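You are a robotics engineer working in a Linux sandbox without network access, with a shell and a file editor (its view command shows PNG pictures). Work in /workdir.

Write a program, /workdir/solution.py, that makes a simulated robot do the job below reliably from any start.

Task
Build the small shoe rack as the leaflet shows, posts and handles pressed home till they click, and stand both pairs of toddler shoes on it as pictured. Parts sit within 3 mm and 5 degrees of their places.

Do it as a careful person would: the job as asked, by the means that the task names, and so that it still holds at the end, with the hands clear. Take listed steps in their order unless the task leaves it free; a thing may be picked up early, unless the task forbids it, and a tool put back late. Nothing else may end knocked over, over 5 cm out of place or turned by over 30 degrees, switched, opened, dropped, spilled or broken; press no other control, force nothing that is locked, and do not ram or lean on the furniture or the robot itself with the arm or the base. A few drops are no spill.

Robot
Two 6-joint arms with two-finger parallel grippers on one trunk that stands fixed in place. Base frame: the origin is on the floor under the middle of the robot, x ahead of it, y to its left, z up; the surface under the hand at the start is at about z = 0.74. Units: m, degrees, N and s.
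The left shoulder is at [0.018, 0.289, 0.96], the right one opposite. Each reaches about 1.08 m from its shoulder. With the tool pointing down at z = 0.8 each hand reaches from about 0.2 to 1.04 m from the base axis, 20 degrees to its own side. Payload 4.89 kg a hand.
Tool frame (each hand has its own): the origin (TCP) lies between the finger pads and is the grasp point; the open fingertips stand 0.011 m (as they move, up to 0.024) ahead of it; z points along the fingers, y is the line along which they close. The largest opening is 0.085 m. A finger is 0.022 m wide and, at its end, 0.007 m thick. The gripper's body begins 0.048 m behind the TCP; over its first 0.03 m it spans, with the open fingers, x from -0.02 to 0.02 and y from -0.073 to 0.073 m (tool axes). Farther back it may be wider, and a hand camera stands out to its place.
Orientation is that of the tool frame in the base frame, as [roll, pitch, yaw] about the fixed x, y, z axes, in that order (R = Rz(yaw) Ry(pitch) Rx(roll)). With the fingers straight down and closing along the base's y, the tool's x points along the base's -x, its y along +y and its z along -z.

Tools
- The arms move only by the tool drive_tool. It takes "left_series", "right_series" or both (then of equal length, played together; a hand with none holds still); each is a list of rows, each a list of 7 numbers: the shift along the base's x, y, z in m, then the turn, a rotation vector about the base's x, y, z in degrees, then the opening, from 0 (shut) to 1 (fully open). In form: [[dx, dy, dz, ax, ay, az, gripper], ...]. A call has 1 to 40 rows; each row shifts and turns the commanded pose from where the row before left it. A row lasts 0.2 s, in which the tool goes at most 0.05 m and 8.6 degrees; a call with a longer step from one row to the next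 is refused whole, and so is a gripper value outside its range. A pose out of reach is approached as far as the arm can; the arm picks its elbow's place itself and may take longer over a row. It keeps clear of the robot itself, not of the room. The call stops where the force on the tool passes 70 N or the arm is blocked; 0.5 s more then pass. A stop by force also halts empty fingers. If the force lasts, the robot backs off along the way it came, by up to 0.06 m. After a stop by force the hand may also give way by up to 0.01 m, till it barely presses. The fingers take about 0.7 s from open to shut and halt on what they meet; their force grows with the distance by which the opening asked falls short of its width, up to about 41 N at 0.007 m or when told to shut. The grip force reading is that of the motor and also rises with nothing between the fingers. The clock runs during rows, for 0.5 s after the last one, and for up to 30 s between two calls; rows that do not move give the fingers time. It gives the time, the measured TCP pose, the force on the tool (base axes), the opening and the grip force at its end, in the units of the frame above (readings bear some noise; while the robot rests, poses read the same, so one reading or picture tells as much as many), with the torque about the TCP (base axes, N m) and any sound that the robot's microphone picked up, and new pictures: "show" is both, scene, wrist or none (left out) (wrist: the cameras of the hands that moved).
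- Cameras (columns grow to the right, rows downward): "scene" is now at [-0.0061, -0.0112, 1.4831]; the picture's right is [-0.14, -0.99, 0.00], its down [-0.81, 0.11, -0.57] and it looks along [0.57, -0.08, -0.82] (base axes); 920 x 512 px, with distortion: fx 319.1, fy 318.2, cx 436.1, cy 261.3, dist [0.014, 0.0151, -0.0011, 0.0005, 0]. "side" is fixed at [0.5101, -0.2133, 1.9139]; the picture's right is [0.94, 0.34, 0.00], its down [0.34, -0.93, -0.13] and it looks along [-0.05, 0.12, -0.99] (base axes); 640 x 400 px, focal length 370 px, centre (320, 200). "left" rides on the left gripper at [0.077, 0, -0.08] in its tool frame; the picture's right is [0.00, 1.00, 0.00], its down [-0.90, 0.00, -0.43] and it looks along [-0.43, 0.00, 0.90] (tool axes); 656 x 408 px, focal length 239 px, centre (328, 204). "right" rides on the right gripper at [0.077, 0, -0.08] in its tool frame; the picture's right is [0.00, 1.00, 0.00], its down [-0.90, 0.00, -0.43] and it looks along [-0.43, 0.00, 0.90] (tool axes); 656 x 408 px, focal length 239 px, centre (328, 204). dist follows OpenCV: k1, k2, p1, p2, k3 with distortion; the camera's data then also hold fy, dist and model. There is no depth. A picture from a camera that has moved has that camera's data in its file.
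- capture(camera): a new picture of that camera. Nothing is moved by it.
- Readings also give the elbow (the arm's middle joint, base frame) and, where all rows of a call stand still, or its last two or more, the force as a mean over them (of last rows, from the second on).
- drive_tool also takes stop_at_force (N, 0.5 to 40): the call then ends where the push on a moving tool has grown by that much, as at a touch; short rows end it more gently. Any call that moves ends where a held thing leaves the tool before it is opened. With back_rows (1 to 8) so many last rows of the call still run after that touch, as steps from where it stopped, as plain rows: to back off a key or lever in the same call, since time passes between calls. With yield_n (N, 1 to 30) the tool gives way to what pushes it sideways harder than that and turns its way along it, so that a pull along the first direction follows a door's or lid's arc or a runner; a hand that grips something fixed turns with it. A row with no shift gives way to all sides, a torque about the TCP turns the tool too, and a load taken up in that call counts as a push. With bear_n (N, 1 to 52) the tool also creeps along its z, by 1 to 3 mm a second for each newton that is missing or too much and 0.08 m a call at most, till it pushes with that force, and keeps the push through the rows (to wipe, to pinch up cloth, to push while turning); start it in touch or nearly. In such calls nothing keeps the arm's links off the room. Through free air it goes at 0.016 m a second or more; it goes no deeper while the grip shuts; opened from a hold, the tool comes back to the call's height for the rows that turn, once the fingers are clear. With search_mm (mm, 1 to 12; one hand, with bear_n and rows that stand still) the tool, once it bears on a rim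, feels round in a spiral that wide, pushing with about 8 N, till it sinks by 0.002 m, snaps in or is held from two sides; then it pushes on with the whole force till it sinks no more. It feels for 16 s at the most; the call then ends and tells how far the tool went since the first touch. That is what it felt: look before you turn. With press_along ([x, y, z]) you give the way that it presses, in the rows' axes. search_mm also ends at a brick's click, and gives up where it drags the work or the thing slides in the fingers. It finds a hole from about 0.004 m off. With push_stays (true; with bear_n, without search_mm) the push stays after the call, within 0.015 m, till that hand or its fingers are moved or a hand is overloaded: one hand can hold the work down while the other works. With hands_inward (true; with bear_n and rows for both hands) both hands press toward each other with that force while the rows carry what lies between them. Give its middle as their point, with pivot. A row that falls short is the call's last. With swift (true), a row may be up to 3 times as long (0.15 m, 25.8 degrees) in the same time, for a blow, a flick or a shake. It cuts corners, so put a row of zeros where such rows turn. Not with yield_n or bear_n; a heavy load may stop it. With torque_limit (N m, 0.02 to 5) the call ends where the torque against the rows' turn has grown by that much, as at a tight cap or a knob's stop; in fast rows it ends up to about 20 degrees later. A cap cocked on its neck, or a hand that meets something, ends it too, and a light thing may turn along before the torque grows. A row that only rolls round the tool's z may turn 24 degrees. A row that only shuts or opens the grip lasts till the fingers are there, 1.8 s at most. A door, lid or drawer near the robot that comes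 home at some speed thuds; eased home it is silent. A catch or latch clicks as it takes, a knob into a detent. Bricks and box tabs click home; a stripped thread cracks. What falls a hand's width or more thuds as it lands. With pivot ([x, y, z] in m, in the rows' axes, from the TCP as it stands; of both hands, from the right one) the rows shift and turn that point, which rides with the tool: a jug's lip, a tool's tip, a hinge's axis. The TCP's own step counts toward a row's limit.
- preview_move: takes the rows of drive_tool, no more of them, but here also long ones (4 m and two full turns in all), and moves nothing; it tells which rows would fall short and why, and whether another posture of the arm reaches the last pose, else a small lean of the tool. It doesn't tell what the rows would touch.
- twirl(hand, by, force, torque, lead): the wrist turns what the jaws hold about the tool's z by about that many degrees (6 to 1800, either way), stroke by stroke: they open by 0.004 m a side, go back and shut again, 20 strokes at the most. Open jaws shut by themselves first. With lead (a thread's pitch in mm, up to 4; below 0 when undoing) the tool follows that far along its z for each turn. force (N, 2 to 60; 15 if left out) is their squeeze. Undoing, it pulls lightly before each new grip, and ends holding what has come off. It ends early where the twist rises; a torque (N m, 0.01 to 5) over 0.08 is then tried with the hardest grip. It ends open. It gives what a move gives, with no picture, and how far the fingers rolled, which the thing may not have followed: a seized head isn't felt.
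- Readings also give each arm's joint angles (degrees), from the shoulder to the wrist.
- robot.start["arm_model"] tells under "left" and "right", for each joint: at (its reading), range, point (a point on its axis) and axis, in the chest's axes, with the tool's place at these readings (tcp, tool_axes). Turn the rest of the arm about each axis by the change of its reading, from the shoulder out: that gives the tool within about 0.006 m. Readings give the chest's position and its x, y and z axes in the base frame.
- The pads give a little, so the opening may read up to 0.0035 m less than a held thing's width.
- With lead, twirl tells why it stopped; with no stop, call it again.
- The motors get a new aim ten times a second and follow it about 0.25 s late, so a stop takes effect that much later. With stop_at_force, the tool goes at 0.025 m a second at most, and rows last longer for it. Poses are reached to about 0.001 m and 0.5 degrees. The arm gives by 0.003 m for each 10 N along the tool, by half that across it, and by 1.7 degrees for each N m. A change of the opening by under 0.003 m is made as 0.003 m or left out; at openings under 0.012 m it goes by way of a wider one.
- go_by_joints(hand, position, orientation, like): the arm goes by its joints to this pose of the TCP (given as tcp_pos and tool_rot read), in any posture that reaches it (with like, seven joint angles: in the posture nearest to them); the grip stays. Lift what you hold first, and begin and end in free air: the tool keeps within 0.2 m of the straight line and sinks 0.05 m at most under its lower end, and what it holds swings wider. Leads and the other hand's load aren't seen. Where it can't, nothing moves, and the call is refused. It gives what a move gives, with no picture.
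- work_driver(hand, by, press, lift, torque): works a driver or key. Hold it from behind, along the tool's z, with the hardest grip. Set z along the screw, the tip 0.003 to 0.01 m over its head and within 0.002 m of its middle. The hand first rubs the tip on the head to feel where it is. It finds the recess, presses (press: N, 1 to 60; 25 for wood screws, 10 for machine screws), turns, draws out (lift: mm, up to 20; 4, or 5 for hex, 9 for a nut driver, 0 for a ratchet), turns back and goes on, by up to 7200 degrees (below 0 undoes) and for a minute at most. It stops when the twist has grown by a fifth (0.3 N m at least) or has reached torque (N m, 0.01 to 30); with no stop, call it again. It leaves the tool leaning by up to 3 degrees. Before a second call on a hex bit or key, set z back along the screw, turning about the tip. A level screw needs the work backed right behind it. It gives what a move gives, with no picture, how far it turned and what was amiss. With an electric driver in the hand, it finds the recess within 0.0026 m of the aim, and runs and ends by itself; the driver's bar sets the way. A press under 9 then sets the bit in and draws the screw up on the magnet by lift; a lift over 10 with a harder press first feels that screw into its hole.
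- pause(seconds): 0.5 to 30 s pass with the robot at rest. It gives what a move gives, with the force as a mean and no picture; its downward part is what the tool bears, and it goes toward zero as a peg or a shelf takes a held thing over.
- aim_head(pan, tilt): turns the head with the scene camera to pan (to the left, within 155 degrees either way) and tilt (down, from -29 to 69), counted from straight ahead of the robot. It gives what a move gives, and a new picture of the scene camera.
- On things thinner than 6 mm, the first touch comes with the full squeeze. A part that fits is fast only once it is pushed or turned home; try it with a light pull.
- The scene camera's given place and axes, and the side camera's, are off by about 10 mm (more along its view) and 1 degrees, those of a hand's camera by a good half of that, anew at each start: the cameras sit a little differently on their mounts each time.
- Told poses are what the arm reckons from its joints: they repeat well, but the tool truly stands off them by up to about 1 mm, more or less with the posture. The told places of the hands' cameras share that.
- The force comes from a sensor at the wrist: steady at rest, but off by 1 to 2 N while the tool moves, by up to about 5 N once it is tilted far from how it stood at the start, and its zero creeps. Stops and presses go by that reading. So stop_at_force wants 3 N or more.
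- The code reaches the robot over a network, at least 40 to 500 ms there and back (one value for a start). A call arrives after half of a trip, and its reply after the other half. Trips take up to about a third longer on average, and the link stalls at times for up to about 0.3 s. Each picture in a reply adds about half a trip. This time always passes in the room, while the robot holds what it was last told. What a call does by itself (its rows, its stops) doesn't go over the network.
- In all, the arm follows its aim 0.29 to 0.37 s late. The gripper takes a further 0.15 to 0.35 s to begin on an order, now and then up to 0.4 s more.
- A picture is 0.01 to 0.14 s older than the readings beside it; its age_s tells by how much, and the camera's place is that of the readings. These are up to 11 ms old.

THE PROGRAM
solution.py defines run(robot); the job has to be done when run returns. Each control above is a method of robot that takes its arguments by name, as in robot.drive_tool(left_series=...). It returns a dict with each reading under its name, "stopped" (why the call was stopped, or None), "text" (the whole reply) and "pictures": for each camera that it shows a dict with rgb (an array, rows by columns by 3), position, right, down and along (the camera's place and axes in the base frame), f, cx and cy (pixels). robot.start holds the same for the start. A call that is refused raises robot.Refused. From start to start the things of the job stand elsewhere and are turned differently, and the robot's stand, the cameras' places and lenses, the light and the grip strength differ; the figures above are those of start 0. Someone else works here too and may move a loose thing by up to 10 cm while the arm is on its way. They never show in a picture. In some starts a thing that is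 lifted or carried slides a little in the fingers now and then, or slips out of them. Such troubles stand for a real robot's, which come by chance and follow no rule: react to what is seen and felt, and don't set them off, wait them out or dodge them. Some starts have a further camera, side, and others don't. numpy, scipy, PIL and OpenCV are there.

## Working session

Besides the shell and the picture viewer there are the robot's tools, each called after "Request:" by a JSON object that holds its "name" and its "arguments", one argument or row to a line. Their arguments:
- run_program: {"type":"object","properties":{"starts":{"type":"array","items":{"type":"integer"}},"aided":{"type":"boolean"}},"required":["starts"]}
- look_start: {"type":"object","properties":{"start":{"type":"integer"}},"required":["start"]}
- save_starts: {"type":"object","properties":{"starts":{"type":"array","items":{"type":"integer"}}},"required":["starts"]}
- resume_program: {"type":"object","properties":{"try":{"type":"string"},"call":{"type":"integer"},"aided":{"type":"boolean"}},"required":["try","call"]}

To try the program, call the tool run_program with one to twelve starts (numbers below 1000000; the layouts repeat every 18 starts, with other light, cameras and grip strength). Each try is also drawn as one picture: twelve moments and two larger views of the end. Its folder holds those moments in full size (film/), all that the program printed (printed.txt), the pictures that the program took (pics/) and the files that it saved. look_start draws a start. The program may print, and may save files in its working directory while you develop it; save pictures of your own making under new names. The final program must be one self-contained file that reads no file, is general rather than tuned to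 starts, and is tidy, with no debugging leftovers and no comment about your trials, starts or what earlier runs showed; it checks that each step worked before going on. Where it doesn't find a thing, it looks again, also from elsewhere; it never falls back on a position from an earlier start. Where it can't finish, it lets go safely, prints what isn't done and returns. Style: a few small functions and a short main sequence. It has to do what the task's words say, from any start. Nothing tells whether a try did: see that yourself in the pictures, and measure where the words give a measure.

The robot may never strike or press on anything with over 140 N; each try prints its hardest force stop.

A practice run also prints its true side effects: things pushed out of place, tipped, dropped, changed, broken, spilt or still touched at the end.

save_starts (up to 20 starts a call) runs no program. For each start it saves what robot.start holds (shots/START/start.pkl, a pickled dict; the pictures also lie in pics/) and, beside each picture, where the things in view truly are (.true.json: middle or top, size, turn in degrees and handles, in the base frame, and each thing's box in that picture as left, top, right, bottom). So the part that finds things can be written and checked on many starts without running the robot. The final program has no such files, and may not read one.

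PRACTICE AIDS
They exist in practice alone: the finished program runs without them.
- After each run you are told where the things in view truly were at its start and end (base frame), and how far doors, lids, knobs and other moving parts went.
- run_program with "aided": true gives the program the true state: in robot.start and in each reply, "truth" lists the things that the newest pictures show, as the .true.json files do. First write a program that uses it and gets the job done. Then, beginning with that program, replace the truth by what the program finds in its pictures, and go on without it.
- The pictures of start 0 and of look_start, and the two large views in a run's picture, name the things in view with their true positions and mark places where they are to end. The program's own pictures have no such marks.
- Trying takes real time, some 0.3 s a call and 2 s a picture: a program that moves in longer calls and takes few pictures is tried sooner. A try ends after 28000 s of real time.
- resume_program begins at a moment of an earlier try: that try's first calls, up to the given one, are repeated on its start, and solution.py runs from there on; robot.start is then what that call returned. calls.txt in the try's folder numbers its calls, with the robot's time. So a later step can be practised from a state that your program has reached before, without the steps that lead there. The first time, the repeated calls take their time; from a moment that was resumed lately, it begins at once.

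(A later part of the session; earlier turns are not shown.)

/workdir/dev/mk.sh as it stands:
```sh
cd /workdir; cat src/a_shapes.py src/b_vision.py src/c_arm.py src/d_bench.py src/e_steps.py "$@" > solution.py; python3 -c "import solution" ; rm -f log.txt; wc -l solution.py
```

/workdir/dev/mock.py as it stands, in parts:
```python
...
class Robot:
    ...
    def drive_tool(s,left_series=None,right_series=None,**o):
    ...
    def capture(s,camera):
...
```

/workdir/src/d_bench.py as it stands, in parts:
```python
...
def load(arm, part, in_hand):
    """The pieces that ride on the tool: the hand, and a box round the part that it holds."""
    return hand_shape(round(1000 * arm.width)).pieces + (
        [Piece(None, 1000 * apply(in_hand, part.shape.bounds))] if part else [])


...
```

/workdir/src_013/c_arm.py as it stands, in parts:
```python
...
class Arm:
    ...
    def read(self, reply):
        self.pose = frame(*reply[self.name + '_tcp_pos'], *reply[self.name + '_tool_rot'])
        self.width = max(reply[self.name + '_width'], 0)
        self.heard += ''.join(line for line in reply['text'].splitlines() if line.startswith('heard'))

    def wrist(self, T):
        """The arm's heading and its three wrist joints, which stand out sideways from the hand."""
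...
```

Request:
{"name": "run_program", "arguments": {
  "starts": [32,33,34,35,36,37,38,39,40,41,42,43]
}}

```text
start 32: the program ran to its end; ended at 765 s after 325 calls; force stops 0; side effects: none; picture: runs/015_start32/film.png
truly, at the start (base frame, m): bottom tier middle [0.635, 0.003, 0.767], turned -90.0 degrees; end rail middle [0.449, 0.117, 0.773], turned -90.0 degrees; end rail middle [0.448, 0.185, 0.773], turned -90.0 degrees; shelf rod middle [0.546, -0.249, 0.763], turned 0.0 degrees; shelf rod middle [0.547, -0.291, 0.763], turned 0.0 degrees; shelf rod middle [0.547, -0.333, 0.763], turned 0.0 degrees; shelf rod middle [0.547, -0.375, 0.763], turned 0.0 degrees; shelf rod middle [0.548, -0.417, 0.763], turned 0.0 degrees; left pink toddler shoe middle [0.633, 0.278, 0.783], turned 4.0 degrees; right pink toddler shoe middle [0.464, 0.462, 0.782], turned 74.0 degrees; left teal toddler shoe middle [0.6, 0.412, 0.783], turned 86.0 degrees; right teal toddler shoe middle [0.424, 0.294, 0.783], turned 134.0 degrees; rack post middle [0.408, 0.037, 0.812], turned -90.0 degrees; rack post middle [0.48, 0.038, 0.812], turned -90.0 degrees; rack post middle [0.409, -0.035, 0.812], turned -90.0 degrees; rack post middle [0.481, -0.034, 0.812], turned -90.0 degrees
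truly, at the end (base frame, m): bottom tier middle [0.635, 0.003, 0.767], turned -90.0 degrees; end rail middle [0.637, -0.162, 0.89], turned -90.0 degrees; end rail middle [0.634, 0.168, 0.89], turned 90.0 degrees; shelf rod middle [0.695, 0.004, 0.899], turned -90.0 degrees; shelf rod middle [0.666, 0.003, 0.898], turned -90.0 degrees; shelf rod middle [0.635, 0.003, 0.898], turned -89.0 degrees; shelf rod middle [0.606, 0.003, 0.898], turned -90.0 degrees; shelf rod middle [0.576, 0.001, 0.898], turned -90.0 degrees; left pink toddler shoe middle [0.637, 0.112, 0.937], turned -1.0 degrees; right pink toddler shoe middle [0.638, 0.045, 0.937], turned 2.0 degrees; left teal toddler shoe middle [0.638, -0.038, 0.937], turned -2.0 degrees; right teal toddler shoe middle [0.638, -0.104, 0.937], turned 1.0 degrees; rack post middle [0.574, 0.168, 0.824], turned -103.0 degrees; rack post middle [0.694, 0.169, 0.824], turned -90.0 degrees; rack post middle [0.576, -0.162, 0.824], turned -92.0 degrees; rack post middle [0.696, -0.161, 0.824], turned -90.0 degrees
right pink shoe: the right pink shoe is no longer where it was; looking again
right teal shoe: stopped in row 5 (left hand): the held thing left the tool; the commanded pose is now the measured one; looking again

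start 33: the program ran to its end; ended at 696 s after 301 calls; force stops 0; side effects: none; picture: runs/015_start33/film.png
truly, at the start (base frame, m): bottom tier middle [0.739, 0.05, 0.767], turned -89.0 degrees; end rail middle [0.553, 0.163, 0.773], turned -89.0 degrees; end rail middle [0.552, 0.231, 0.773], turned -89.0 degrees; shelf rod middle [0.652, -0.202, 0.763], turned 1.0 degrees; shelf rod middle [0.653, -0.244, 0.763], turned 1.0 degrees; shelf rod middle [0.653, -0.286, 0.763], turned 1.0 degrees; shelf rod middle [0.654, -0.328, 0.763], turned 1.0 degrees; shelf rod middle [0.654, -0.37, 0.763], turned 1.0 degrees; left pink toddler shoe middle [0.736, 0.325, 0.783], turned 5.0 degrees; right pink toddler shoe middle [0.493, 0.48, 0.783], turned 35.0 degrees; left teal toddler shoe middle [0.771, 0.516, 0.78], turned 88.0 degrees; right teal toddler shoe middle [0.56, 0.324, 0.783], turned 8.0 degrees; rack post middle [0.513, 0.084, 0.812], turned -89.0 degrees; rack post middle [0.585, 0.085, 0.812], turned -89.0 degrees; rack post middle [0.513, 0.012, 0.812], turned -89.0 degrees; rack post middle [0.585, 0.013, 0.812], turned -89.0 degrees
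truly, at the end (base frame, m): bottom tier middle [0.739, 0.05, 0.767], turned -89.0 degrees; end rail middle [0.742, -0.115, 0.89], turned -89.0 degrees; end rail middle [0.738, 0.216, 0.89], turned 91.0 degrees; shelf rod middle [0.8, 0.05, 0.898], turned -89.0 degrees; shelf rod middle [0.77, 0.051, 0.898], turned -89.0 degrees; shelf rod middle [0.74, 0.051, 0.898], turned -89.0 degrees; shelf rod middle [0.71, 0.05, 0.898], turned -89.0 degrees; shelf rod middle [0.68, 0.051, 0.898], turned -89.0 degrees; left pink toddler shoe middle [0.741, 0.158, 0.937], turned 0.0 degrees; right pink toddler shoe middle [0.742, 0.092, 0.937], turned 1.0 degrees; left teal toddler shoe middle [0.742, 0.01, 0.937], turned -2.0 degrees; right teal toddler shoe middle [0.743, -0.057, 0.937], turned 2.0 degrees; rack post middle [0.677, 0.215, 0.824], turned -82.0 degrees; rack post middle [0.797, 0.216, 0.824], turned -89.0 degrees; rack post middle [0.681, -0.115, 0.824], turned -89.0 degrees; rack post middle [0.801, -0.114, 0.824], turned -89.0 degrees
handle: the handle has moved; looking again

start 34: the program ran to its end; ended at 678 s after 266 calls; force stops 0; side effects: none; picture: runs/015_start34/film.png
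truly, at the start (base frame, m): bottom tier middle [0.685, 0.037, 0.767], turned -89.0 degrees; end rail middle [0.484, 0.162, 0.773], turned 90.0 degrees; end rail middle [0.498, 0.217, 0.773], turned -89.0 degrees; shelf rod middle [0.599, -0.216, 0.763], turned 1.0 degrees; shelf rod middle [0.599, -0.258, 0.763], turned 1.0 degrees; shelf rod middle [0.6, -0.3, 0.763], turned 1.0 degrees; shelf rod middle [0.6, -0.342, 0.763], turned 1.0 degrees; shelf rod middle [0.601, -0.384, 0.763], turned 1.0 degrees; left pink toddler shoe middle [0.682, 0.311, 0.783], turned 5.0 degrees; right pink toddler shoe middle [0.479, 0.461, 0.783], turned -110.0 degrees; left teal toddler shoe middle [0.665, 0.461, 0.783], turned -24.0 degrees; right teal toddler shoe middle [0.507, 0.31, 0.783], turned 8.0 degrees; rack post middle [0.459, 0.07, 0.812], turned -89.0 degrees; rack post middle [0.531, 0.071, 0.812], turned -89.0 degrees; rack post middle [0.46, -0.002, 0.812], turned -89.0 degrees; rack post middle [0.532, -0.001, 0.812], turned -89.0 degrees
truly, at the end (base frame, m): bottom tier middle [0.684, 0.037, 0.767], turned -90.0 degrees; end rail middle [0.685, -0.128, 0.89], turned -90.0 degrees; end rail middle [0.684, 0.203, 0.89], turned 90.0 degrees; shelf rod middle [0.744, 0.039, 0.899], turned -90.0 degrees; shelf rod middle [0.715, 0.038, 0.898], turned -90.0 degrees; shelf rod middle [0.685, 0.038, 0.898], turned -90.0 degrees; shelf rod middle [0.655, 0.038, 0.898], turned -90.0 degrees; shelf rod middle [0.625, 0.038, 0.898], turned -90.0 degrees; left pink toddler shoe middle [0.687, 0.145, 0.937], turned -1.0 degrees; right pink toddler shoe middle [0.687, 0.079, 0.937], turned 0.0 degrees; left teal toddler shoe middle [0.687, -0.003, 0.937], turned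 -1.0 degrees; right teal toddler shoe middle [0.688, -0.071, 0.937], turned 0.0 degrees; rack post middle [0.623, 0.202, 0.824], turned -87.0 degrees; rack post middle [0.743, 0.203, 0.824], turned -88.0 degrees; rack post middle [0.625, -0.128, 0.824], turned -92.0 degrees; rack post middle [0.745, -0.127, 0.824], turned -89.0 degrees

start 35: the program ran to its end; ended at 723 s after 276 calls; force stops 0; side effects: none; picture: runs/015_start35/film.png
truly, at the start (base frame, m): bottom tier middle [0.587, 0.098, 0.767], turned -91.0 degrees; end rail middle [0.323, 0.124, 0.773], turned -179.0 degrees; end rail middle [0.405, 0.284, 0.773], turned -91.0 degrees; shelf rod middle [0.493, -0.151, 0.763], turned -1.0 degrees; shelf rod middle [0.492, -0.193, 0.763], turned -1.0 degrees; shelf rod middle [0.491, -0.235, 0.763], turned -1.0 degrees; shelf rod middle [0.49, -0.277, 0.763], turned -1.0 degrees; shelf rod middle [0.49, -0.319, 0.763], turned -1.0 degrees; left pink toddler shoe middle [0.61, 0.378, 0.783], turned -5.0 degrees; right pink toddler shoe middle [0.422, 0.568, 0.78], turned 90.0 degrees; left teal toddler shoe middle [0.621, 0.489, 0.783], turned 143.0 degrees; right teal toddler shoe middle [0.417, 0.377, 0.783], turned 6.0 degrees; rack post middle [0.362, 0.138, 0.812], turned -91.0 degrees; rack post middle [0.434, 0.137, 0.812], turned -91.0 degrees; rack post middle [0.36, 0.066, 0.812], turned -91.0 degrees; rack post middle [0.432, 0.065, 0.812], turned -91.0 degrees
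truly, at the end (base frame, m): bottom tier middle [0.587, 0.098, 0.767], turned -91.0 degrees; end rail middle [0.585, -0.067, 0.89], turned -91.0 degrees; end rail middle [0.591, 0.263, 0.89], turned 89.0 degrees; shelf rod middle [0.648, 0.096, 0.898], turned 89.0 degrees; shelf rod middle [0.618, 0.097, 0.898], turned 89.0 degrees; shelf rod middle [0.588, 0.097, 0.898], turned 89.0 degrees; shelf rod middle [0.558, 0.099, 0.898], turned 89.0 degrees; shelf rod middle [0.528, 0.099, 0.898], turned 89.0 degrees; left pink toddler shoe middle [0.592, 0.206, 0.937], turned -1.0 degrees; right pink toddler shoe middle [0.591, 0.14, 0.937], turned -1.0 degrees; left teal toddler shoe middle [0.591, 0.057, 0.937], turned -1.0 degrees; right teal toddler shoe middle [0.589, -0.01, 0.937], turned -1.0 degrees; rack post middle [0.531, 0.264, 0.824], turned -92.0 degrees; rack post middle [0.651, 0.262, 0.824], turned -93.0 degrees; rack post middle [0.524, -0.066, 0.824], turned -93.0 degrees; rack post middle [0.644, -0.068, 0.824], turned -95.0 degrees

start 36: the program ran to its end; ended at 803 s after 302 calls; force stops 0; side effects: none; picture: runs/015_start36/film.png
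truly, at the start (base frame, m): bottom tier middle [0.638, -0.065, 0.767], turned -90.0 degrees; end rail middle [0.46, 0.021, 0.773], turned 100.0 degrees; end rail middle [0.453, 0.118, 0.773], turned -90.0 degrees; shelf rod middle [0.548, -0.316, 0.763], turned 0.0 degrees; shelf rod middle [0.548, -0.358, 0.763], turned 0.0 degrees; shelf rod middle [0.548, -0.4, 0.763], turned 0.0 degrees; shelf rod middle [0.548, -0.442, 0.763], turned 0.0 degrees; shelf rod middle [0.548, -0.484, 0.763], turned 0.0 degrees; left pink toddler shoe middle [0.638, 0.21, 0.783], turned 4.0 degrees; right pink toddler shoe middle [0.434, 0.355, 0.783], turned 170.0 degrees; left teal toddler shoe middle [0.657, 0.396, 0.781], turned 30.0 degrees; right teal toddler shoe middle [0.404, 0.201, 0.783], turned 21.0 degrees; rack post middle [0.412, -0.029, 0.812], turned -90.0 degrees; rack post middle [0.484, -0.029, 0.812], turned -90.0 degrees; rack post middle [0.412, -0.101, 0.812], turned -90.0 degrees; rack post middle [0.484, -0.101, 0.812], turned -90.0 degrees
truly, at the end (base frame, m): bottom tier middle [0.638, -0.065, 0.767], turned -90.0 degrees; end rail middle [0.639, -0.23, 0.89], turned -90.0 degrees; end rail middle [0.639, 0.1, 0.89], turned 90.0 degrees; shelf rod middle [0.698, -0.066, 0.898], turned 90.0 degrees; shelf rod middle [0.669, -0.066, 0.898], turned 90.0 degrees; shelf rod middle [0.638, -0.065, 0.898], turned 90.0 degrees; shelf rod middle [0.609, -0.065, 0.898], turned 90.0 degrees; shelf rod middle [0.579, -0.066, 0.898], turned 90.0 degrees; left pink toddler shoe middle [0.641, 0.043, 0.937], turned 0.0 degrees; right pink toddler shoe middle [0.641, -0.024, 0.937], turned 0.0 degrees; left teal toddler shoe middle [0.641, -0.105, 0.937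], turned 0.0 degrees; right teal toddler shoe middle [0.641, -0.173, 0.937], turned 1.0 degrees; rack post middle [0.578, 0.1, 0.824], turned -88.0 degrees; rack post middle [0.698, 0.1, 0.824], turned -88.0 degrees; rack post middle [0.578, -0.23, 0.824], turned -94.0 degrees; rack post middle [0.698, -0.23, 0.824], turned -96.0 degrees
handle: the handle is not where it was let go; looking again

start 37: the program ran to its end; ended at 1444 s after 466 calls; force stops 0; side effects: none; picture: runs/015_start37/film.png
truly, at the start (base frame, m): bottom tier middle [0.715, -0.055, 0.767], turned -92.0 degrees; end rail middle [0.503, 0.1, 0.773], turned -90.0 degrees; end rail middle [0.503, 0.168, 0.773], turned -90.0 degrees; shelf rod middle [0.598, -0.266, 0.763], turned 0.0 degrees; shelf rod middle [0.598, -0.308, 0.763], turned 0.0 degrees; shelf rod middle [0.598, -0.35, 0.763], turned 0.0 degrees; shelf rod middle [0.598, -0.392, 0.763], turned 0.0 degrees; shelf rod middle [0.598, -0.434, 0.763], turned 0.0 degrees; left pink toddler shoe middle [0.688, 0.26, 0.783], turned 4.0 degrees; right pink toddler shoe middle [0.466, 0.349, 0.783], turned 8.0 degrees; left teal toddler shoe middle [0.702, 0.445, 0.781], turned 13.0 degrees; right teal toddler shoe middle [0.513, 0.26, 0.783], turned 7.0 degrees; rack post middle [0.462, 0.021, 0.812], turned -90.0 degrees; rack post middle [0.534, 0.021, 0.812], turned -90.0 degrees; rack post middle [0.462, -0.051, 0.812], turned -90.0 degrees; rack post middle [0.534, -0.051, 0.812], turned -90.0 degrees
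truly, at the end (base frame, m): bottom tier middle [0.715, -0.055, 0.767], turned -92.0 degrees; end rail middle [0.71, -0.22, 0.89], turned -92.0 degrees; end rail middle [0.72, 0.11, 0.89], turned 88.0 degrees; shelf rod middle [0.776, -0.057, 0.898], turned 88.0 degrees; shelf rod middle [0.745, -0.056, 0.898], turned 88.0 degrees; shelf rod middle [0.716, -0.055, 0.898], turned 88.0 degrees; shelf rod middle [0.685, -0.053, 0.898], turned 88.0 degrees; shelf rod middle [0.655, -0.054, 0.898], turned 88.0 degrees; left pink toddler shoe middle [0.72, 0.052, 0.937], turned -4.0 degrees; right pink toddler shoe middle [0.719, -0.014, 0.937], turned -2.0 degrees; left teal toddler shoe middle [0.716, -0.096, 0.937], turned -2.0 degrees; right teal toddler shoe middle [0.714, -0.162, 0.937], turned 0.0 degrees; rack post middle [0.65, -0.219, 0.824], turned -84.0 degrees; rack post middle [0.78, 0.108, 0.824], turned -93.0 degrees; rack post middle [0.77, -0.222, 0.824], turned -147.0 degrees; rack post middle [0.66, 0.111, 0.824], turned -91.0 degrees
post: the post won't go in; looking again
post: the post won't go in; looking again
post: the post has moved; looking again
post: the post is not where it was let go; looking again

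start 38: the program ran to its end; ended at 738 s after 331 calls; force stops 0; side effects: none; picture: runs/015_start38/film.png
truly, at the start (base frame, m): bottom tier middle [0.588, -0.065, 0.767], turned -90.0 degrees; end rail middle [0.403, 0.05, 0.773], turned -90.0 degrees; end rail middle [0.403, 0.118, 0.773], turned -90.0 degrees; shelf rod middle [0.498, -0.316, 0.763], turned 0.0 degrees; shelf rod middle [0.498, -0.358, 0.763], turned 0.0 degrees; shelf rod middle [0.498, -0.4, 0.763], turned 0.0 degrees; shelf rod middle [0.498, -0.442, 0.763], turned 0.0 degrees; shelf rod middle [0.498, -0.484, 0.763], turned 0.0 degrees; left pink toddler shoe middle [0.588, 0.21, 0.783], turned 4.0 degrees; right pink toddler shoe middle [0.424, 0.341, 0.783], turned -80.0 degrees; left teal toddler shoe middle [0.624, 0.406, 0.78], turned -100.0 degrees; right teal toddler shoe middle [0.405, 0.219, 0.783], turned 7.0 degrees; rack post middle [0.362, -0.029, 0.812], turned -90.0 degrees; rack post middle [0.434, -0.029, 0.812], turned -90.0 degrees; rack post middle [0.362, -0.101, 0.812], turned -90.0 degrees; rack post middle [0.434, -0.101, 0.812], turned -90.0 degrees
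truly, at the end (base frame, m): bottom tier middle [0.588, -0.065, 0.767], turned -90.0 degrees; end rail middle [0.589, -0.23, 0.89], turned -90.0 degrees; end rail middle [0.589, 0.1, 0.89], turned 90.0 degrees; shelf rod middle [0.648, -0.065, 0.898], turned -90.0 degrees; shelf rod middle [0.619, -0.064, 0.898], turned -90.0 degrees; shelf rod middle [0.589, -0.064, 0.898], turned -90.0 degrees; shelf rod middle [0.559, -0.066, 0.898], turned -90.0 degrees; shelf rod middle [0.529, -0.064, 0.898], turned -90.0 degrees; left pink toddler shoe middle [0.592, 0.043, 0.937], turned 0.0 degrees; right pink toddler shoe middle [0.592, -0.024, 0.937], turned 0.0 degrees; left teal toddler shoe middle [0.591, -0.108, 0.937], turned -1.0 degrees; right teal toddler shoe middle [0.592, -0.173, 0.937], turned 0.0 degrees; rack post middle [0.528, 0.1, 0.824], turned -88.0 degrees; rack post middle [0.648, 0.1, 0.824], turned -90.0 degrees; rack post middle [0.528, -0.23, 0.824], turned -92.0 degrees; rack post middle [0.648, -0.23, 0.824], turned -89.0 degrees

start 39: the program ran to its end; ended at 849 s after 381 calls; force stops 0; side effects: none; picture: runs/015_start39/film.png
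truly, at the start (base frame, m): bottom tier middle [0.638, -0.065, 0.767], turned -90.0 degrees; end rail middle [0.453, 0.05, 0.773], turned -90.0 degrees; end rail middle [0.437, 0.118, 0.773], turned -114.0 degrees; shelf rod middle [0.548, -0.316, 0.763], turned 0.0 degrees; shelf rod middle [0.548, -0.358, 0.763], turned 0.0 degrees; shelf rod middle [0.548, -0.4, 0.763], turned 0.0 degrees; shelf rod middle [0.548, -0.442, 0.763], turned 0.0 degrees; shelf rod middle [0.548, -0.484, 0.763], turned 0.0 degrees; left pink toddler shoe middle [0.638, 0.21, 0.783], turned 4.0 degrees; right pink toddler shoe middle [0.416, 0.329, 0.783], turned 155.0 degrees; left teal toddler shoe middle [0.602, 0.412, 0.778], turned -20.0 degrees; right teal toddler shoe middle [0.416, 0.212, 0.783], turned -174.0 degrees; rack post middle [0.412, -0.029, 0.812], turned -90.0 degrees; rack post middle [0.484, -0.029, 0.812], turned -90.0 degrees; rack post middle [0.412, -0.101, 0.812], turned -90.0 degrees; rack post middle [0.484, -0.101, 0.812], turned -90.0 degrees
truly, at the end (base frame, m): bottom tier middle [0.639, -0.065, 0.767], turned -90.0 degrees; end rail middle [0.639, -0.23, 0.89], turned -90.0 degrees; end rail middle [0.639, 0.1, 0.89], turned 90.0 degrees; shelf rod middle [0.699, -0.063, 0.898], turned 90.0 degrees; shelf rod middle [0.669, -0.064, 0.898], turned 90.0 degrees; shelf rod middle [0.639, -0.066, 0.898], turned 90.0 degrees; shelf rod middle [0.609, -0.066, 0.898], turned 90.0 degrees; shelf rod middle [0.579, -0.064, 0.899], turned 90.0 degrees; left pink toddler shoe middle [0.642, 0.042, 0.937], turned -1.0 degrees; right pink toddler shoe middle [0.643, -0.024, 0.937], turned 1.0 degrees; left teal toddler shoe middle [0.642, -0.106, 0.937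], turned -1.0 degrees; right teal toddler shoe middle [0.642, -0.173, 0.937], turned 0.0 degrees; rack post middle [0.579, 0.1, 0.824], turned -88.0 degrees; rack post middle [0.699, 0.1, 0.824], turned -86.0 degrees; rack post middle [0.579, -0.23, 0.824], turned -81.0 degrees; rack post middle [0.699, -0.23, 0.824], turned -86.0 degrees
end rail: the end rail has moved; looking again
rod: stopped in row 5 (right hand): the held thing left the tool; the commanded pose is now the measured one; looking again

start 40: the program ran to its end; ended at 645 s after 289 calls; force stops 0; side effects: none; picture: runs/015_start40/film.png
truly, at the start (base frame, m): bottom tier middle [0.588, 0.035, 0.767], turned -90.0 degrees; end rail middle [0.365, 0.156, 0.773], turned -76.0 degrees; end rail middle [0.418, 0.235, 0.773], turned -99.0 degrees; shelf rod middle [0.498, -0.216, 0.763], turned 0.0 degrees; shelf rod middle [0.498, -0.258, 0.763], turned 0.0 degrees; shelf rod middle [0.498, -0.3, 0.763], turned 0.0 degrees; shelf rod middle [0.498, -0.342, 0.763], turned 0.0 degrees; shelf rod middle [0.498, -0.384, 0.763], turned 0.0 degrees; left pink toddler shoe middle [0.588, 0.31, 0.783], turned 4.0 degrees; right pink toddler shoe middle [0.419, 0.463, 0.783], turned 131.0 degrees; left teal toddler shoe middle [0.618, 0.442, 0.783], turned -132.0 degrees; right teal toddler shoe middle [0.405, 0.317, 0.783], turned 174.0 degrees; rack post middle [0.362, 0.071, 0.812], turned -90.0 degrees; rack post middle [0.434, 0.071, 0.812], turned -90.0 degrees; rack post middle [0.362, -0.001, 0.812], turned -90.0 degrees; rack post middle [0.434, -0.001, 0.812], turned -90.0 degrees
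truly, at the end (base frame, m): bottom tier middle [0.588, 0.035, 0.767], turned -90.0 degrees; end rail middle [0.588, -0.13, 0.89], turned -90.0 degrees; end rail middle [0.587, 0.201, 0.89], turned 90.0 degrees; shelf rod middle [0.648, 0.036, 0.898], turned 90.0 degrees; shelf rod middle [0.618, 0.037, 0.898], turned -90.0 degrees; shelf rod middle [0.588, 0.036, 0.898], turned -90.0 degrees; shelf rod middle [0.558, 0.034, 0.898], turned -90.0 degrees; shelf rod middle [0.528, 0.036, 0.898], turned 90.0 degrees; left pink toddler shoe middle [0.589, 0.143, 0.937], turned 0.0 degrees; right pink toddler shoe middle [0.589, 0.078, 0.937], turned 1.0 degrees; left teal toddler shoe middle [0.589, -0.005, 0.937], turned -2.0 degrees; right teal toddler shoe middle [0.589, -0.072, 0.937], turned 0.0 degrees; rack post middle [0.527, 0.2, 0.824], turned -90.0 degrees; rack post middle [0.647, 0.201, 0.824], turned -88.0 degrees; rack post middle [0.528, -0.13, 0.824], turned -90.0 degrees; rack post middle [0.648, -0.129, 0.824], turned -90.0 degrees

start 41: the program ran to its end; ended at 729 s after 302 calls; force stops 0; side effects: none; picture: runs/015_start41/film.png
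truly, at the start (base frame, m): bottom tier middle [0.692, -0.009, 0.767], turned -91.0 degrees; end rail middle [0.469, 0.12, 0.773], turned -91.0 degrees; end rail middle [0.51, 0.177, 0.773], turned -91.0 degrees; shelf rod middle [0.597, -0.259, 0.763], turned -1.0 degrees; shelf rod middle [0.597, -0.301, 0.763], turned -1.0 degrees; shelf rod middle [0.596, -0.343, 0.763], turned -1.0 degrees; shelf rod middle [0.595, -0.385, 0.763], turned -1.0 degrees; shelf rod middle [0.595, -0.427, 0.763], turned -1.0 degrees; left pink toddler shoe middle [0.697, 0.265, 0.783], turned 3.0 degrees; right pink toddler shoe middle [0.494, 0.411, 0.783], turned -87.0 degrees; left teal toddler shoe middle [0.742, 0.418, 0.783], turned 22.0 degrees; right teal toddler shoe middle [0.522, 0.269, 0.783], turned 6.0 degrees; rack post middle [0.466, 0.031, 0.812], turned -91.0 degrees; rack post middle [0.538, 0.029, 0.812], turned -91.0 degrees; rack post middle [0.465, -0.041, 0.812], turned -91.0 degrees; rack post middle [0.537, -0.043, 0.812], turned -91.0 degrees
truly, at the end (base frame, m): bottom tier middle [0.692, -0.009, 0.767], turned -91.0 degrees; end rail middle [0.69, -0.174, 0.89], turned -91.0 degrees; end rail middle [0.696, 0.155, 0.89], turned 89.0 degrees; shelf rod middle [0.753, -0.01, 0.898], turned 89.0 degrees; shelf rod middle [0.723, -0.01, 0.898], turned 89.0 degrees; shelf rod middle [0.693, -0.01, 0.898], turned 89.0 degrees; shelf rod middle [0.663, -0.009, 0.898], turned 89.0 degrees; shelf rod middle [0.633, -0.009, 0.898], turned 89.0 degrees; left pink toddler shoe middle [0.697, 0.098, 0.937], turned -2.0 degrees; right pink toddler shoe middle [0.696, 0.031, 0.937], turned -1.0 degrees; left teal toddler shoe middle [0.695, -0.05, 0.937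], turned -1.0 degrees; right teal toddler shoe middle [0.694, -0.117, 0.937], turned 0.0 degrees; rack post middle [0.635, 0.157, 0.824], turned -95.0 degrees; rack post middle [0.755, 0.155, 0.824], turned -98.0 degrees; rack post middle [0.629, -0.173, 0.824], turned -108.0 degrees; rack post middle [0.749, -0.175, 0.824], turned -92.0 degrees
rod: stopped in row 4 (right hand): the held thing left the tool; the commanded pose is now the measured one; looking again

start 42: the program ran to its end; ended at 1169 s after 459 calls; force stops 0; side effects: none; picture: runs/015_start42/film.png
truly, at the start (base frame, m): bottom tier middle [0.738, -0.015, 0.767], turned -90.0 degrees; end rail middle [0.553, 0.1, 0.773], turned -90.0 degrees; end rail middle [0.553, 0.168, 0.773], turned -90.0 degrees; shelf rod middle [0.648, -0.266, 0.763], turned 0.0 degrees; shelf rod middle [0.648, -0.308, 0.763], turned 0.0 degrees; shelf rod middle [0.648, -0.35, 0.763], turned 0.0 degrees; shelf rod middle [0.648, -0.392, 0.763], turned 0.0 degrees; shelf rod middle [0.648, -0.434, 0.763], turned 0.0 degrees; left pink toddler shoe middle [0.782, 0.268, 0.783], turned 173.0 degrees; right pink toddler shoe middle [0.536, 0.448, 0.781], turned 79.0 degrees; left teal toddler shoe middle [0.744, 0.423, 0.783], turned 155.0 degrees; right teal toddler shoe middle [0.563, 0.261, 0.783], turned 7.0 degrees; rack post middle [0.512, 0.021, 0.812], turned -90.0 degrees; rack post middle [0.584, 0.021, 0.812], turned -90.0 degrees; rack post middle [0.512, -0.051, 0.812], turned -90.0 degrees; rack post middle [0.584, -0.051, 0.812], turned -90.0 degrees
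truly, at the end (base frame, m): bottom tier middle [0.737, -0.015, 0.767], turned -90.0 degrees; end rail middle [0.737, -0.18, 0.89], turned -90.0 degrees; end rail middle [0.739, 0.15, 0.89], turned 90.0 degrees; shelf rod middle [0.798, -0.015, 0.898], turned 90.0 degrees; shelf rod middle [0.768, -0.016, 0.898], turned 90.0 degrees; shelf rod middle [0.738, -0.015, 0.898], turned 90.0 degrees; shelf rod middle [0.708, -0.014, 0.898], turned 90.0 degrees; shelf rod middle [0.678, -0.015, 0.898], turned 90.0 degrees; left pink toddler shoe middle [0.741, 0.092, 0.937], turned -1.0 degrees; right pink toddler shoe middle [0.74, 0.025, 0.937], turned 0.0 degrees; left teal toddler shoe middle [0.74, -0.056, 0.937], turned -1.0 degrees; right teal toddler shoe middle [0.739, -0.122, 0.937], turned 0.0 degrees; rack post middle [0.678, 0.15, 0.824], turned -91.0 degrees; rack post middle [0.798, 0.15, 0.824], turned -90.0 degrees; rack post middle [0.796, -0.18, 0.824], turned -78.0 degrees; rack post middle [0.676, -0.18, 0.824], turned -11.0 degrees
post: the post won't go in; looking again
post: stopped in row 5 (right hand): the held thing left the tool; the commanded pose is now the measured one; looking again
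post: the post has moved; looking again
left pink shoe: stopped in row 5 (left hand): the held thing left the tool; the commanded pose is now the measured one; looking again

start 43: the program ran to its end; ended at 760 s after 321 calls; force stops 6, the hardest at 178 N; side effects: none; picture: runs/015_start43/film.png
truly, at the start (base frame, m): bottom tier middle [0.543, -0.052, 0.767], turned -89.0 degrees; end rail middle [0.357, 0.06, 0.773], turned -89.0 degrees; end rail middle [0.356, 0.128, 0.773], turned -89.0 degrees; shelf rod middle [0.457, -0.304, 0.763], turned 1.0 degrees; shelf rod middle [0.457, -0.346, 0.763], turned 1.0 degrees; shelf rod middle [0.458, -0.388, 0.763], turned 1.0 degrees; shelf rod middle [0.458, -0.43, 0.763], turned 1.0 degrees; shelf rod middle [0.459, -0.472, 0.763], turned 1.0 degrees; left pink toddler shoe middle [0.539, 0.222, 0.783], turned 5.0 degrees; right pink toddler shoe middle [0.358, 0.356, 0.783], turned -134.0 degrees; left teal toddler shoe middle [0.588, 0.363, 0.783], turned 7.0 degrees; right teal toddler shoe middle [0.364, 0.221, 0.783], turned 8.0 degrees; rack post middle [0.317, -0.019, 0.812], turned -89.0 degrees; rack post middle [0.389, -0.018, 0.812], turned -89.0 degrees; rack post middle [0.318, -0.091, 0.812], turned -89.0 degrees; rack post middle [0.39, -0.09, 0.812], turned -89.0 degrees
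truly, at the end (base frame, m): bottom tier middle [0.545, -0.053, 0.767], turned -89.0 degrees; end rail middle [0.548, -0.218, 0.89], turned -89.0 degrees; end rail middle [0.542, 0.113, 0.89], turned 91.0 degrees; shelf rod middle [0.605, -0.051, 0.898], turned -89.0 degrees; shelf rod middle [0.575, -0.051, 0.898], turned -89.0 degrees; shelf rod middle [0.545, -0.052, 0.898], turned -89.0 degrees; shelf rod middle [0.515, -0.052, 0.898], turned -89.0 degrees; shelf rod middle [0.485, -0.053, 0.898], turned -89.0 degrees; left pink toddler shoe middle [0.546, 0.055, 0.937], turned 1.0 degrees; right pink toddler shoe middle [0.546, -0.011, 0.937], turned 2.0 degrees; left teal toddler shoe middle [0.548, -0.094, 0.937], turned 1.0 degrees; right teal toddler shoe middle [0.549, -0.16, 0.937], turned 1.0 degrees; rack post middle [0.482, 0.111, 0.824], turned -87.0 degrees; rack post middle [0.602, 0.113, 0.824], turned -87.0 degrees; rack post middle [0.488, -0.219, 0.824], turned -86.0 degrees; rack post middle [0.608, -0.217, 0.824], turned -86.0 degrees
handle: stopped in row 4 (right hand): the force on the tool passed its limit at 158 N (the readings are from after the stop); the commanded pose is now the measured one; looking again
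handle: stopped in row 1 (right hand): the force on the tool passed its limit at 88 N (the readings are from after the stop); the commanded pose is now the measured one; looking again
handle: stopped in row 1 (right hand): the force on the tool passed its limit at 83 N (the readings are from after the stop); the commanded pose is now the measured one; looking again
handle: stopped in row 3 (right hand): the force on the tool passed its limit at 88 N (the readings are from after the stop); the commanded pose is now the measured one; looking again
handle: stopped in row 7 (right hand): the force on the tool passed its limit at 178 N (the readings are from after the stop); the commanded pose is now the measured one; looking again
handle: stopped in row 1 (right hand): the force on the tool passed its limit at 116 N (the readings are from after the stop); the commanded pose is now the measured one; looking again
left pink shoe: the left pink shoe has moved; looking again
```

```bash
cd /workdir; cp -r src src_015; cat dev/lg.sh; sh dev/lg.sh 015_start43 "MOVE handle" 45 230; tail -n +1 runs/015_start43/calls.txt | head -3
```

```text
# lg.sh run from-pattern count
grep -v "joints allow a turn about the tool's z of: [^']*\"\]$" /workdir/runs/$1/log.txt | sed -n "/$2/,\$p" | grep -v "confirm rack.*True\|confirm .*[0-9], [0-9]*\] True" | sed 's/"\(left\|right\) joints allow[^"]*",* *//; s/array//g; s/  */ /g' | head -$3 | cut -c1-${4:-135}
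[178 t427] MOVE handle right 0.0 [-183. -185.2 23.9] l0y1 l0y1 
[180 t431] confirm handle [56] True 0.97 
[182 t433] confirm handle [57] True 0.98 
[184 t439] picked w11.5 [ 0.2 -0.7 0.6]
[186 t442] inhand 58 [ 0.1 1. -0.5] [0. 0.6 0.2] 0.77 
[187 t446] lower 4 gap 6.8 [0.6, 0.4, -0.5]
[188 t448] lower 15 gap 1.7 [-0.9, 0.5, 2.6]
[189 t449] ! ['heard: snap']
[189 t449] seat True heard: snap [-4.7, -0.6, 28.9]
[191 t453] MOVE handle right 3.0 [-220. -87.8 9.8] l7y-2 l75y45 ('via', ([-236.2, -141.9, 0. ]))
[193 t462] confirm handle [59] True 0.95 
[195 t464] confirm handle [60] True 0.95 
[197 t470] picked w12.0 [-0.1 -0.7 0.1]
[199 t478] lower 3 gap 3.1 [2.1, 3.6, -2.1]
[201 t481] ! ["right hand out of reach, approached as far as the arm can: row 3 (row 3: the arm would meet the robot's body; short by 0.007 m and 0.0 degrees)"]
[202 t484] ! ['stopped in row 4 (right hand): the force on the tool passed its limit at 158 N (the readings are from after the stop); the commanded pose is now the m']
[202 t484] MISHAP stopped in row 4 (right hand): the force on the tool passed its limit at 158 N (the readings are from after the stop); the commanded pose is now the measured one
[203 t485] ! ['stopped in row 1 (right hand): the force on the tool passed its limit at 88 N (the readings are from after the stop); the commanded pose is now the me']
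[204 t486] ! ['stopped in row 1 (right hand): the force on the tool passed its limit at 83 N (the readings are from after the stop); the commanded pose is now the me']
[206 t488] ! ['stopped in row 3 (right hand): the force on the tool passed its limit at 88 N (the readings are from after the stop); the commanded pose is now the me']
[208 t492] ! ['stopped in row 7 (right hand): the force on the tool passed its limit at 178 N (the readings are from after the stop); the commanded pose is now the m']
[209 t494] ! ['stopped in row 1 (right hand): the force on the tool passed its limit at 116 N (the readings are from after the stop); the commanded pose is now the m']
[224 t522] search handle 1 [('handle', ([-219.9, -161.7, 23.9]), -130, 0, '')]
[224 t522] survey 66 lost []
[224 t522] MOVE handle left 0.3 [-219.9 -161.7 23.9] l0y50 l0y1 
[226 t536] confirm handle [67] True 0.97 
[228 t538] confirm handle [68] True 0.98 
[230 t544] picked w11.5 [-0.4 0.1 0. ]
[232 t548] inhand 69 [1.2 0.5 2.6] [-0. 0.9 0. ] 0.89 
[233 t551] lower 4 gap 8.8 [0.2, -0.1, 1.3]
[234 t553] lower 15 gap 8.6 [-0.5, -0.3, 1.9]
[235 t555] lower 20 gap 8.5 [-0.5, -0.6, 1.8]
[236 t560] ! ['the left tool went since the first touch: [-0.0023, -0.0009, -0.0068]', 'heard: snap', 'stopped in row 3 (left hand): it sank and bears again, or is held from two sides; the commanded pose is now the measured one']
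[236 t560] seat True heard: snap [-0.4, -0.2, 1.8]
[238 t563] MOVE left pink shoe left 0.2 [ -3.6 276.4 33.2] l2y4 l0y1 
[240 t566] confirm left pink shoe [70] True 0.80 
[242 t569] confirm left pink shoe [71] False 0.09 
[242 t569] MISHAP the left pink shoe has moved
[257 t594] search left pink shoe 1 [('left pink shoe', ([-32.6, 228.6, 33.1]), -12, 1, '')]
[257 t594] survey 77 lost []
[257 t594] MOVE left pink shoe right 0.6 [-32.6 228.8 33.8] l11y-12 l0y1 
[259 t617] confirm left pink shoe [78] True 0.86 
[261 t620] confirm left pink shoe [79] True 0.92 
[263 t627] picked w40.0 [-0.4 -0.1 1.9]
[265 t631] inhand 80 [ 0.6 0. -0.8] [-0.9 -0.4 2.4] 0.83 
1 3.2 s drive_tool
2 5.2 s drive_tool
3 5.4 s capture
```

View /workdir/runs/015_start43/film.png

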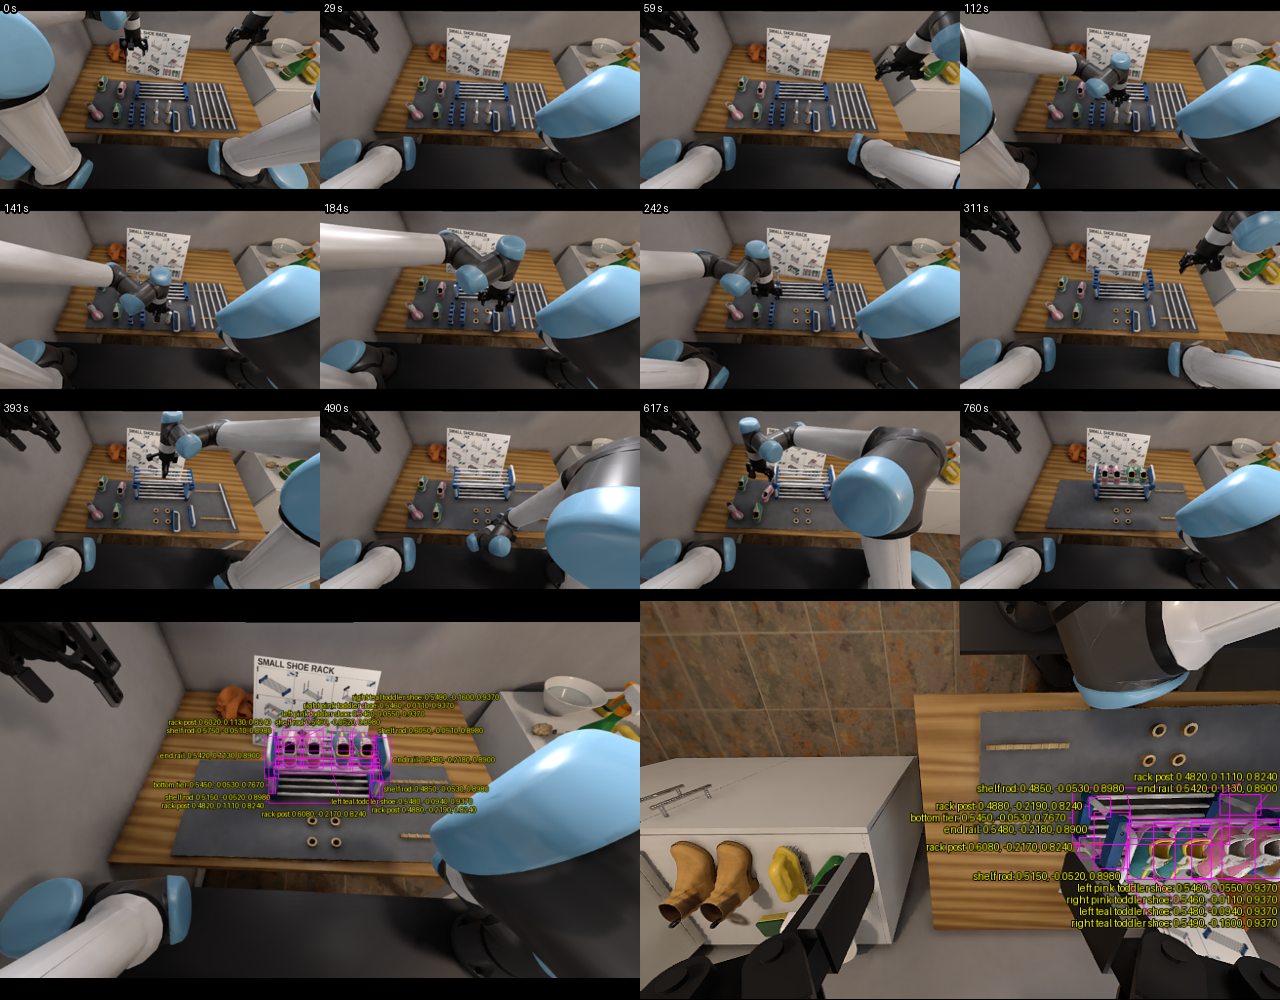

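```bash
cd /workdir; ls runs/015_start43 runs/015_start43/film | head -30 | tr '\n' ' '; sed -n 197,211p runs/015_start43/calls.txt; grep -n "would meet\|out of reach\|limit at\|blocked\|leant" runs/01[2-5]*/log.txt | cut -c1-230 | head -30; python3 - <<'E'
import pickle
st=pickle.load(open('/workdir/shots/0/start.pkl','rb'))
for k,v in st['arm_model']['right'].items(): print(k,v)
E
```

```text
runs/015_start43: calls.txt film film.png log.txt pics printed.txt solution.py v001.pkl v002.pkl v003.pkl v004.pkl v005.pkl v006.pkl v007.pkl v008.pkl v009.pkl v010.pkl v011.pkl v012.pkl v013.pkl v014.pkl v015.pkl v016.pkl v017.pkl v018.pkl v019.pkl v020.pkl v021.pkl v022.pkl 197 470.0 s drive_tool
198 475.2 s drive_tool
199 478.1 s drive_tool
200 479.7 s drive_tool
201 481.1 s drive_tool
202 483.5 s drive_tool
203 484.6 s drive_tool
204 485.5 s drive_tool
205 487.2 s drive_tool
206 488.4 s drive_tool
207 490.1 s drive_tool
208 492.1 s drive_tool
209 493.8 s drive_tool
210 495.2 s drive_tool
211 497.9 s drive_tool
runs/013_start23/log.txt:172:[273 t681]    ! ['the right wrist leant on something, up to 55 N', 'stopped in row 18 (right hand): the arm was blocked; the commanded pose is now the measured one']
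runs/013_start23/log.txt:173:[273 t681] MISHAP stopped in row 18 (right hand): the arm was blocked; the commanded pose is now the measured one
runs/013_start23/log.txt:174:[274 t682]    ! ['the right wrist leant on something, up to 10 N']
runs/013_start23/log.txt:175:[275 t684]    ! ['the right wrist leant on something, up to 19 N', 'stopped in row 3 (right hand): the arm was blocked; the commanded pose is now the measured one']
runs/013_start23/log.txt:176:[276 t685]    ! ['the right wrist leant on something, up to 10 N']
runs/013_start23/log.txt:177:[277 t686]    ! ['the right wrist leant on something, up to 32 N', 'stopped in row 3 (right hand): the arm was blocked; the commanded pose is now the measured one']
runs/013_start23/log.txt:216:<run_path>.Mishap: stopped in row 18 (right hand): the arm was blocked; the commanded pose is now the measured one
runs/013_start23/log.txt:241:<run_path>.Mishap: stopped in row 3 (right hand): the arm was blocked; the commanded pose is now the measured one
runs/013_start23/log.txt:263:<run_path>.Mishap: stopped in row 3 (right hand): the arm was blocked; the commanded pose is now the measured one
runs/013_start25/log.txt:116:[157 t389]    ! ['the left forearm leant on something, up to 19 N']
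runs/013_start25/log.txt:119:[160 t392]    ! ['the left forearm leant on something, up to 57 N', 'hardest press of base, trunk or arm so far: 57 N', 'stopped in row 2 (left hand): the arm was blocked (forearm on something outside)
runs/013_start25/log.txt:121:[162 t395]    ! ['the left forearm leant on something, up to 25 N', 'hardest press of base, trunk or arm so far: 57 N', 'stopped in row 4 (left hand): the arm was blocked (forearm on something outside)
runs/013_start25/log.txt:165:<run_path>.Mishap: stopped in row 2 (left hand): the arm was blocked (forearm on something outside); the commanded pose is now the measured one
runs/013_start25/log.txt:187:<run_path>.Mishap: stopped in row 4 (left hand): the arm was blocked (forearm on something outside); the commanded pose is now the measured one
runs/013_start27/log.txt:191:[255 t559]    ! ['left hand out of reach, approached as far as the arm can: row 16 (row 16: the arm would meet the other arm; short by 0.002 m and 6.0 degrees)']
runs/013_start28/log.txt:223:[309 t830]    ! ['left hand out of reach, approached as far as the arm can: row 24 (row 24: the arm would meet the other arm; short by 0.003 m and 5.0 degrees)']
runs/015_start36/log.txt:173:[209 t566]    ! ["right hand out of reach, approached as far as the arm can: row 10 (row 10: the arm would meet the robot's body; short by 0.004 m and 0.0 degrees)"]
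runs/015_start43/log.txt:165:[201 t481]    ! ["right hand out of reach, approached as far as the arm can: row 3 (row 3: the arm would meet the robot's body; short by 0.007 m and 0.0 degrees)"]
runs/015_start43/log.txt:166:[202 t484]    ! ['stopped in row 4 (right hand): the force on the tool passed its limit at 158 N (the readings are from after the stop); the commanded pose is now the m']
runs/015_start43/log.txt:167:[202 t484] MISHAP stopped in row 4 (right hand): the force on the tool passed its limit at 158 N (the readings are from after the stop); the commanded pose is now the measured one
runs/015_start43/log.txt:168:[203 t485]    ! ['stopped in row 1 (right hand): the force on the tool passed its limit at 88 N (the readings are from after the stop); the commanded pose is now the me']
runs/015_start43/log.txt:169:[204 t486]    ! ['stopped in row 1 (right hand): the force on the tool passed its limit at 83 N (the readings are from after the stop); the commanded pose is now the me']
runs/015_start43/log.txt:170:[206 t488]    ! ['stopped in row 3 (right hand): the force on the tool passed its limit at 88 N (the readings are from after the stop); the commanded pose is now the me']
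runs/015_start43/log.txt:171:[208 t492]    ! ['stopped in row 7 (right hand): the force on the tool passed its limit at 178 N (the readings are from after the stop); the commanded pose is now the m']
runs/015_start43/log.txt:172:[209 t494]    ! ['stopped in row 1 (right hand): the force on the tool passed its limit at 116 N (the readings are from after the stop); the commanded pose is now the m']
at [-13.22, 16.47, 0.0, 85.42, 101.88, 90.01, -13.21]
range [[-170.0, 170.0], [-95.0, 112.0], [0.0, 0.0], [2.0, 164.0], [-66.0, 273.0], [-170.0, 170.0], [-175.0, 175.0]]
point [[0.06, -0.42, 0.0], [0.0916, -0.2857, 0.0], [0.0916, -0.2857, 0.0], [0.1789, -0.4407, 0.4076], [0.5523, -0.5284, 0.3268], [0.5814, -0.4048, 0.3268], [0.6787, -0.4277, 0.2268]]
axis [[0.0, 0.0, 1.0], [0.2287, 0.9735, 0.0], [0.0, 0.0, 0.0], [0.2287, 0.9735, 0.0], [-0.2287, -0.9735, 0.0], [-0.9735, 0.2287, 0.0001], [-0.0001, -0.0001, -1.0]]
slides [False, False, False, False, False, False, False]
tcp [0.6787, -0.4277, 0.0848]
tool_axes [[-1.0, 0.0002, 0.0001], [0.0002, 1.0, -0.0001], [-0.0001, -0.0001, -1.0]]
```

```bash
cd /workdir; cat > dev/probe.py <<'E'


def run(robot):
    np.set_printoptions(precision=3, suppress=True)
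    st = robot.start
    if 'arm_model' not in st: st['arm_model'] = {'left': {'point': [[0.06, 0.42, 0]]}, 'right': {'point': [[0.06, -0.42, 0]]}}
    arm = Arm(robot, 'right')
    def show(tag, r): print(tag, r['right_tcp_pos'], r['right_tool_rot'], r['right_joint angles'], r['right_elbow'], r['right_ft_force'], r['stopped'], arm.wrist(arm.pose)[1].round(3).tolist())
    show('start', st)
    r = robot.aim_head(pan=-30, tilt=69)
    arm.opening = arm.width
    for i in range(8):
        r = robot.drive_tool(right_series=[[0, 0, 0.012, 0, 0, 0, arm.width / 0.085]], stop_at_force=8, show='both' if i == 7 else 'none'); arm.read(r); show('up', r)
        print([l for l in r['text'].splitlines() if not l.startswith(('left_','right_','chest','head','time_s'))])
        if r['stopped']:
            robot.capture(camera='scene'); robot.capture(camera='right'); break
E
sh dev/mk.sh dev/probe.py
```

```text
1360 solution.py
```

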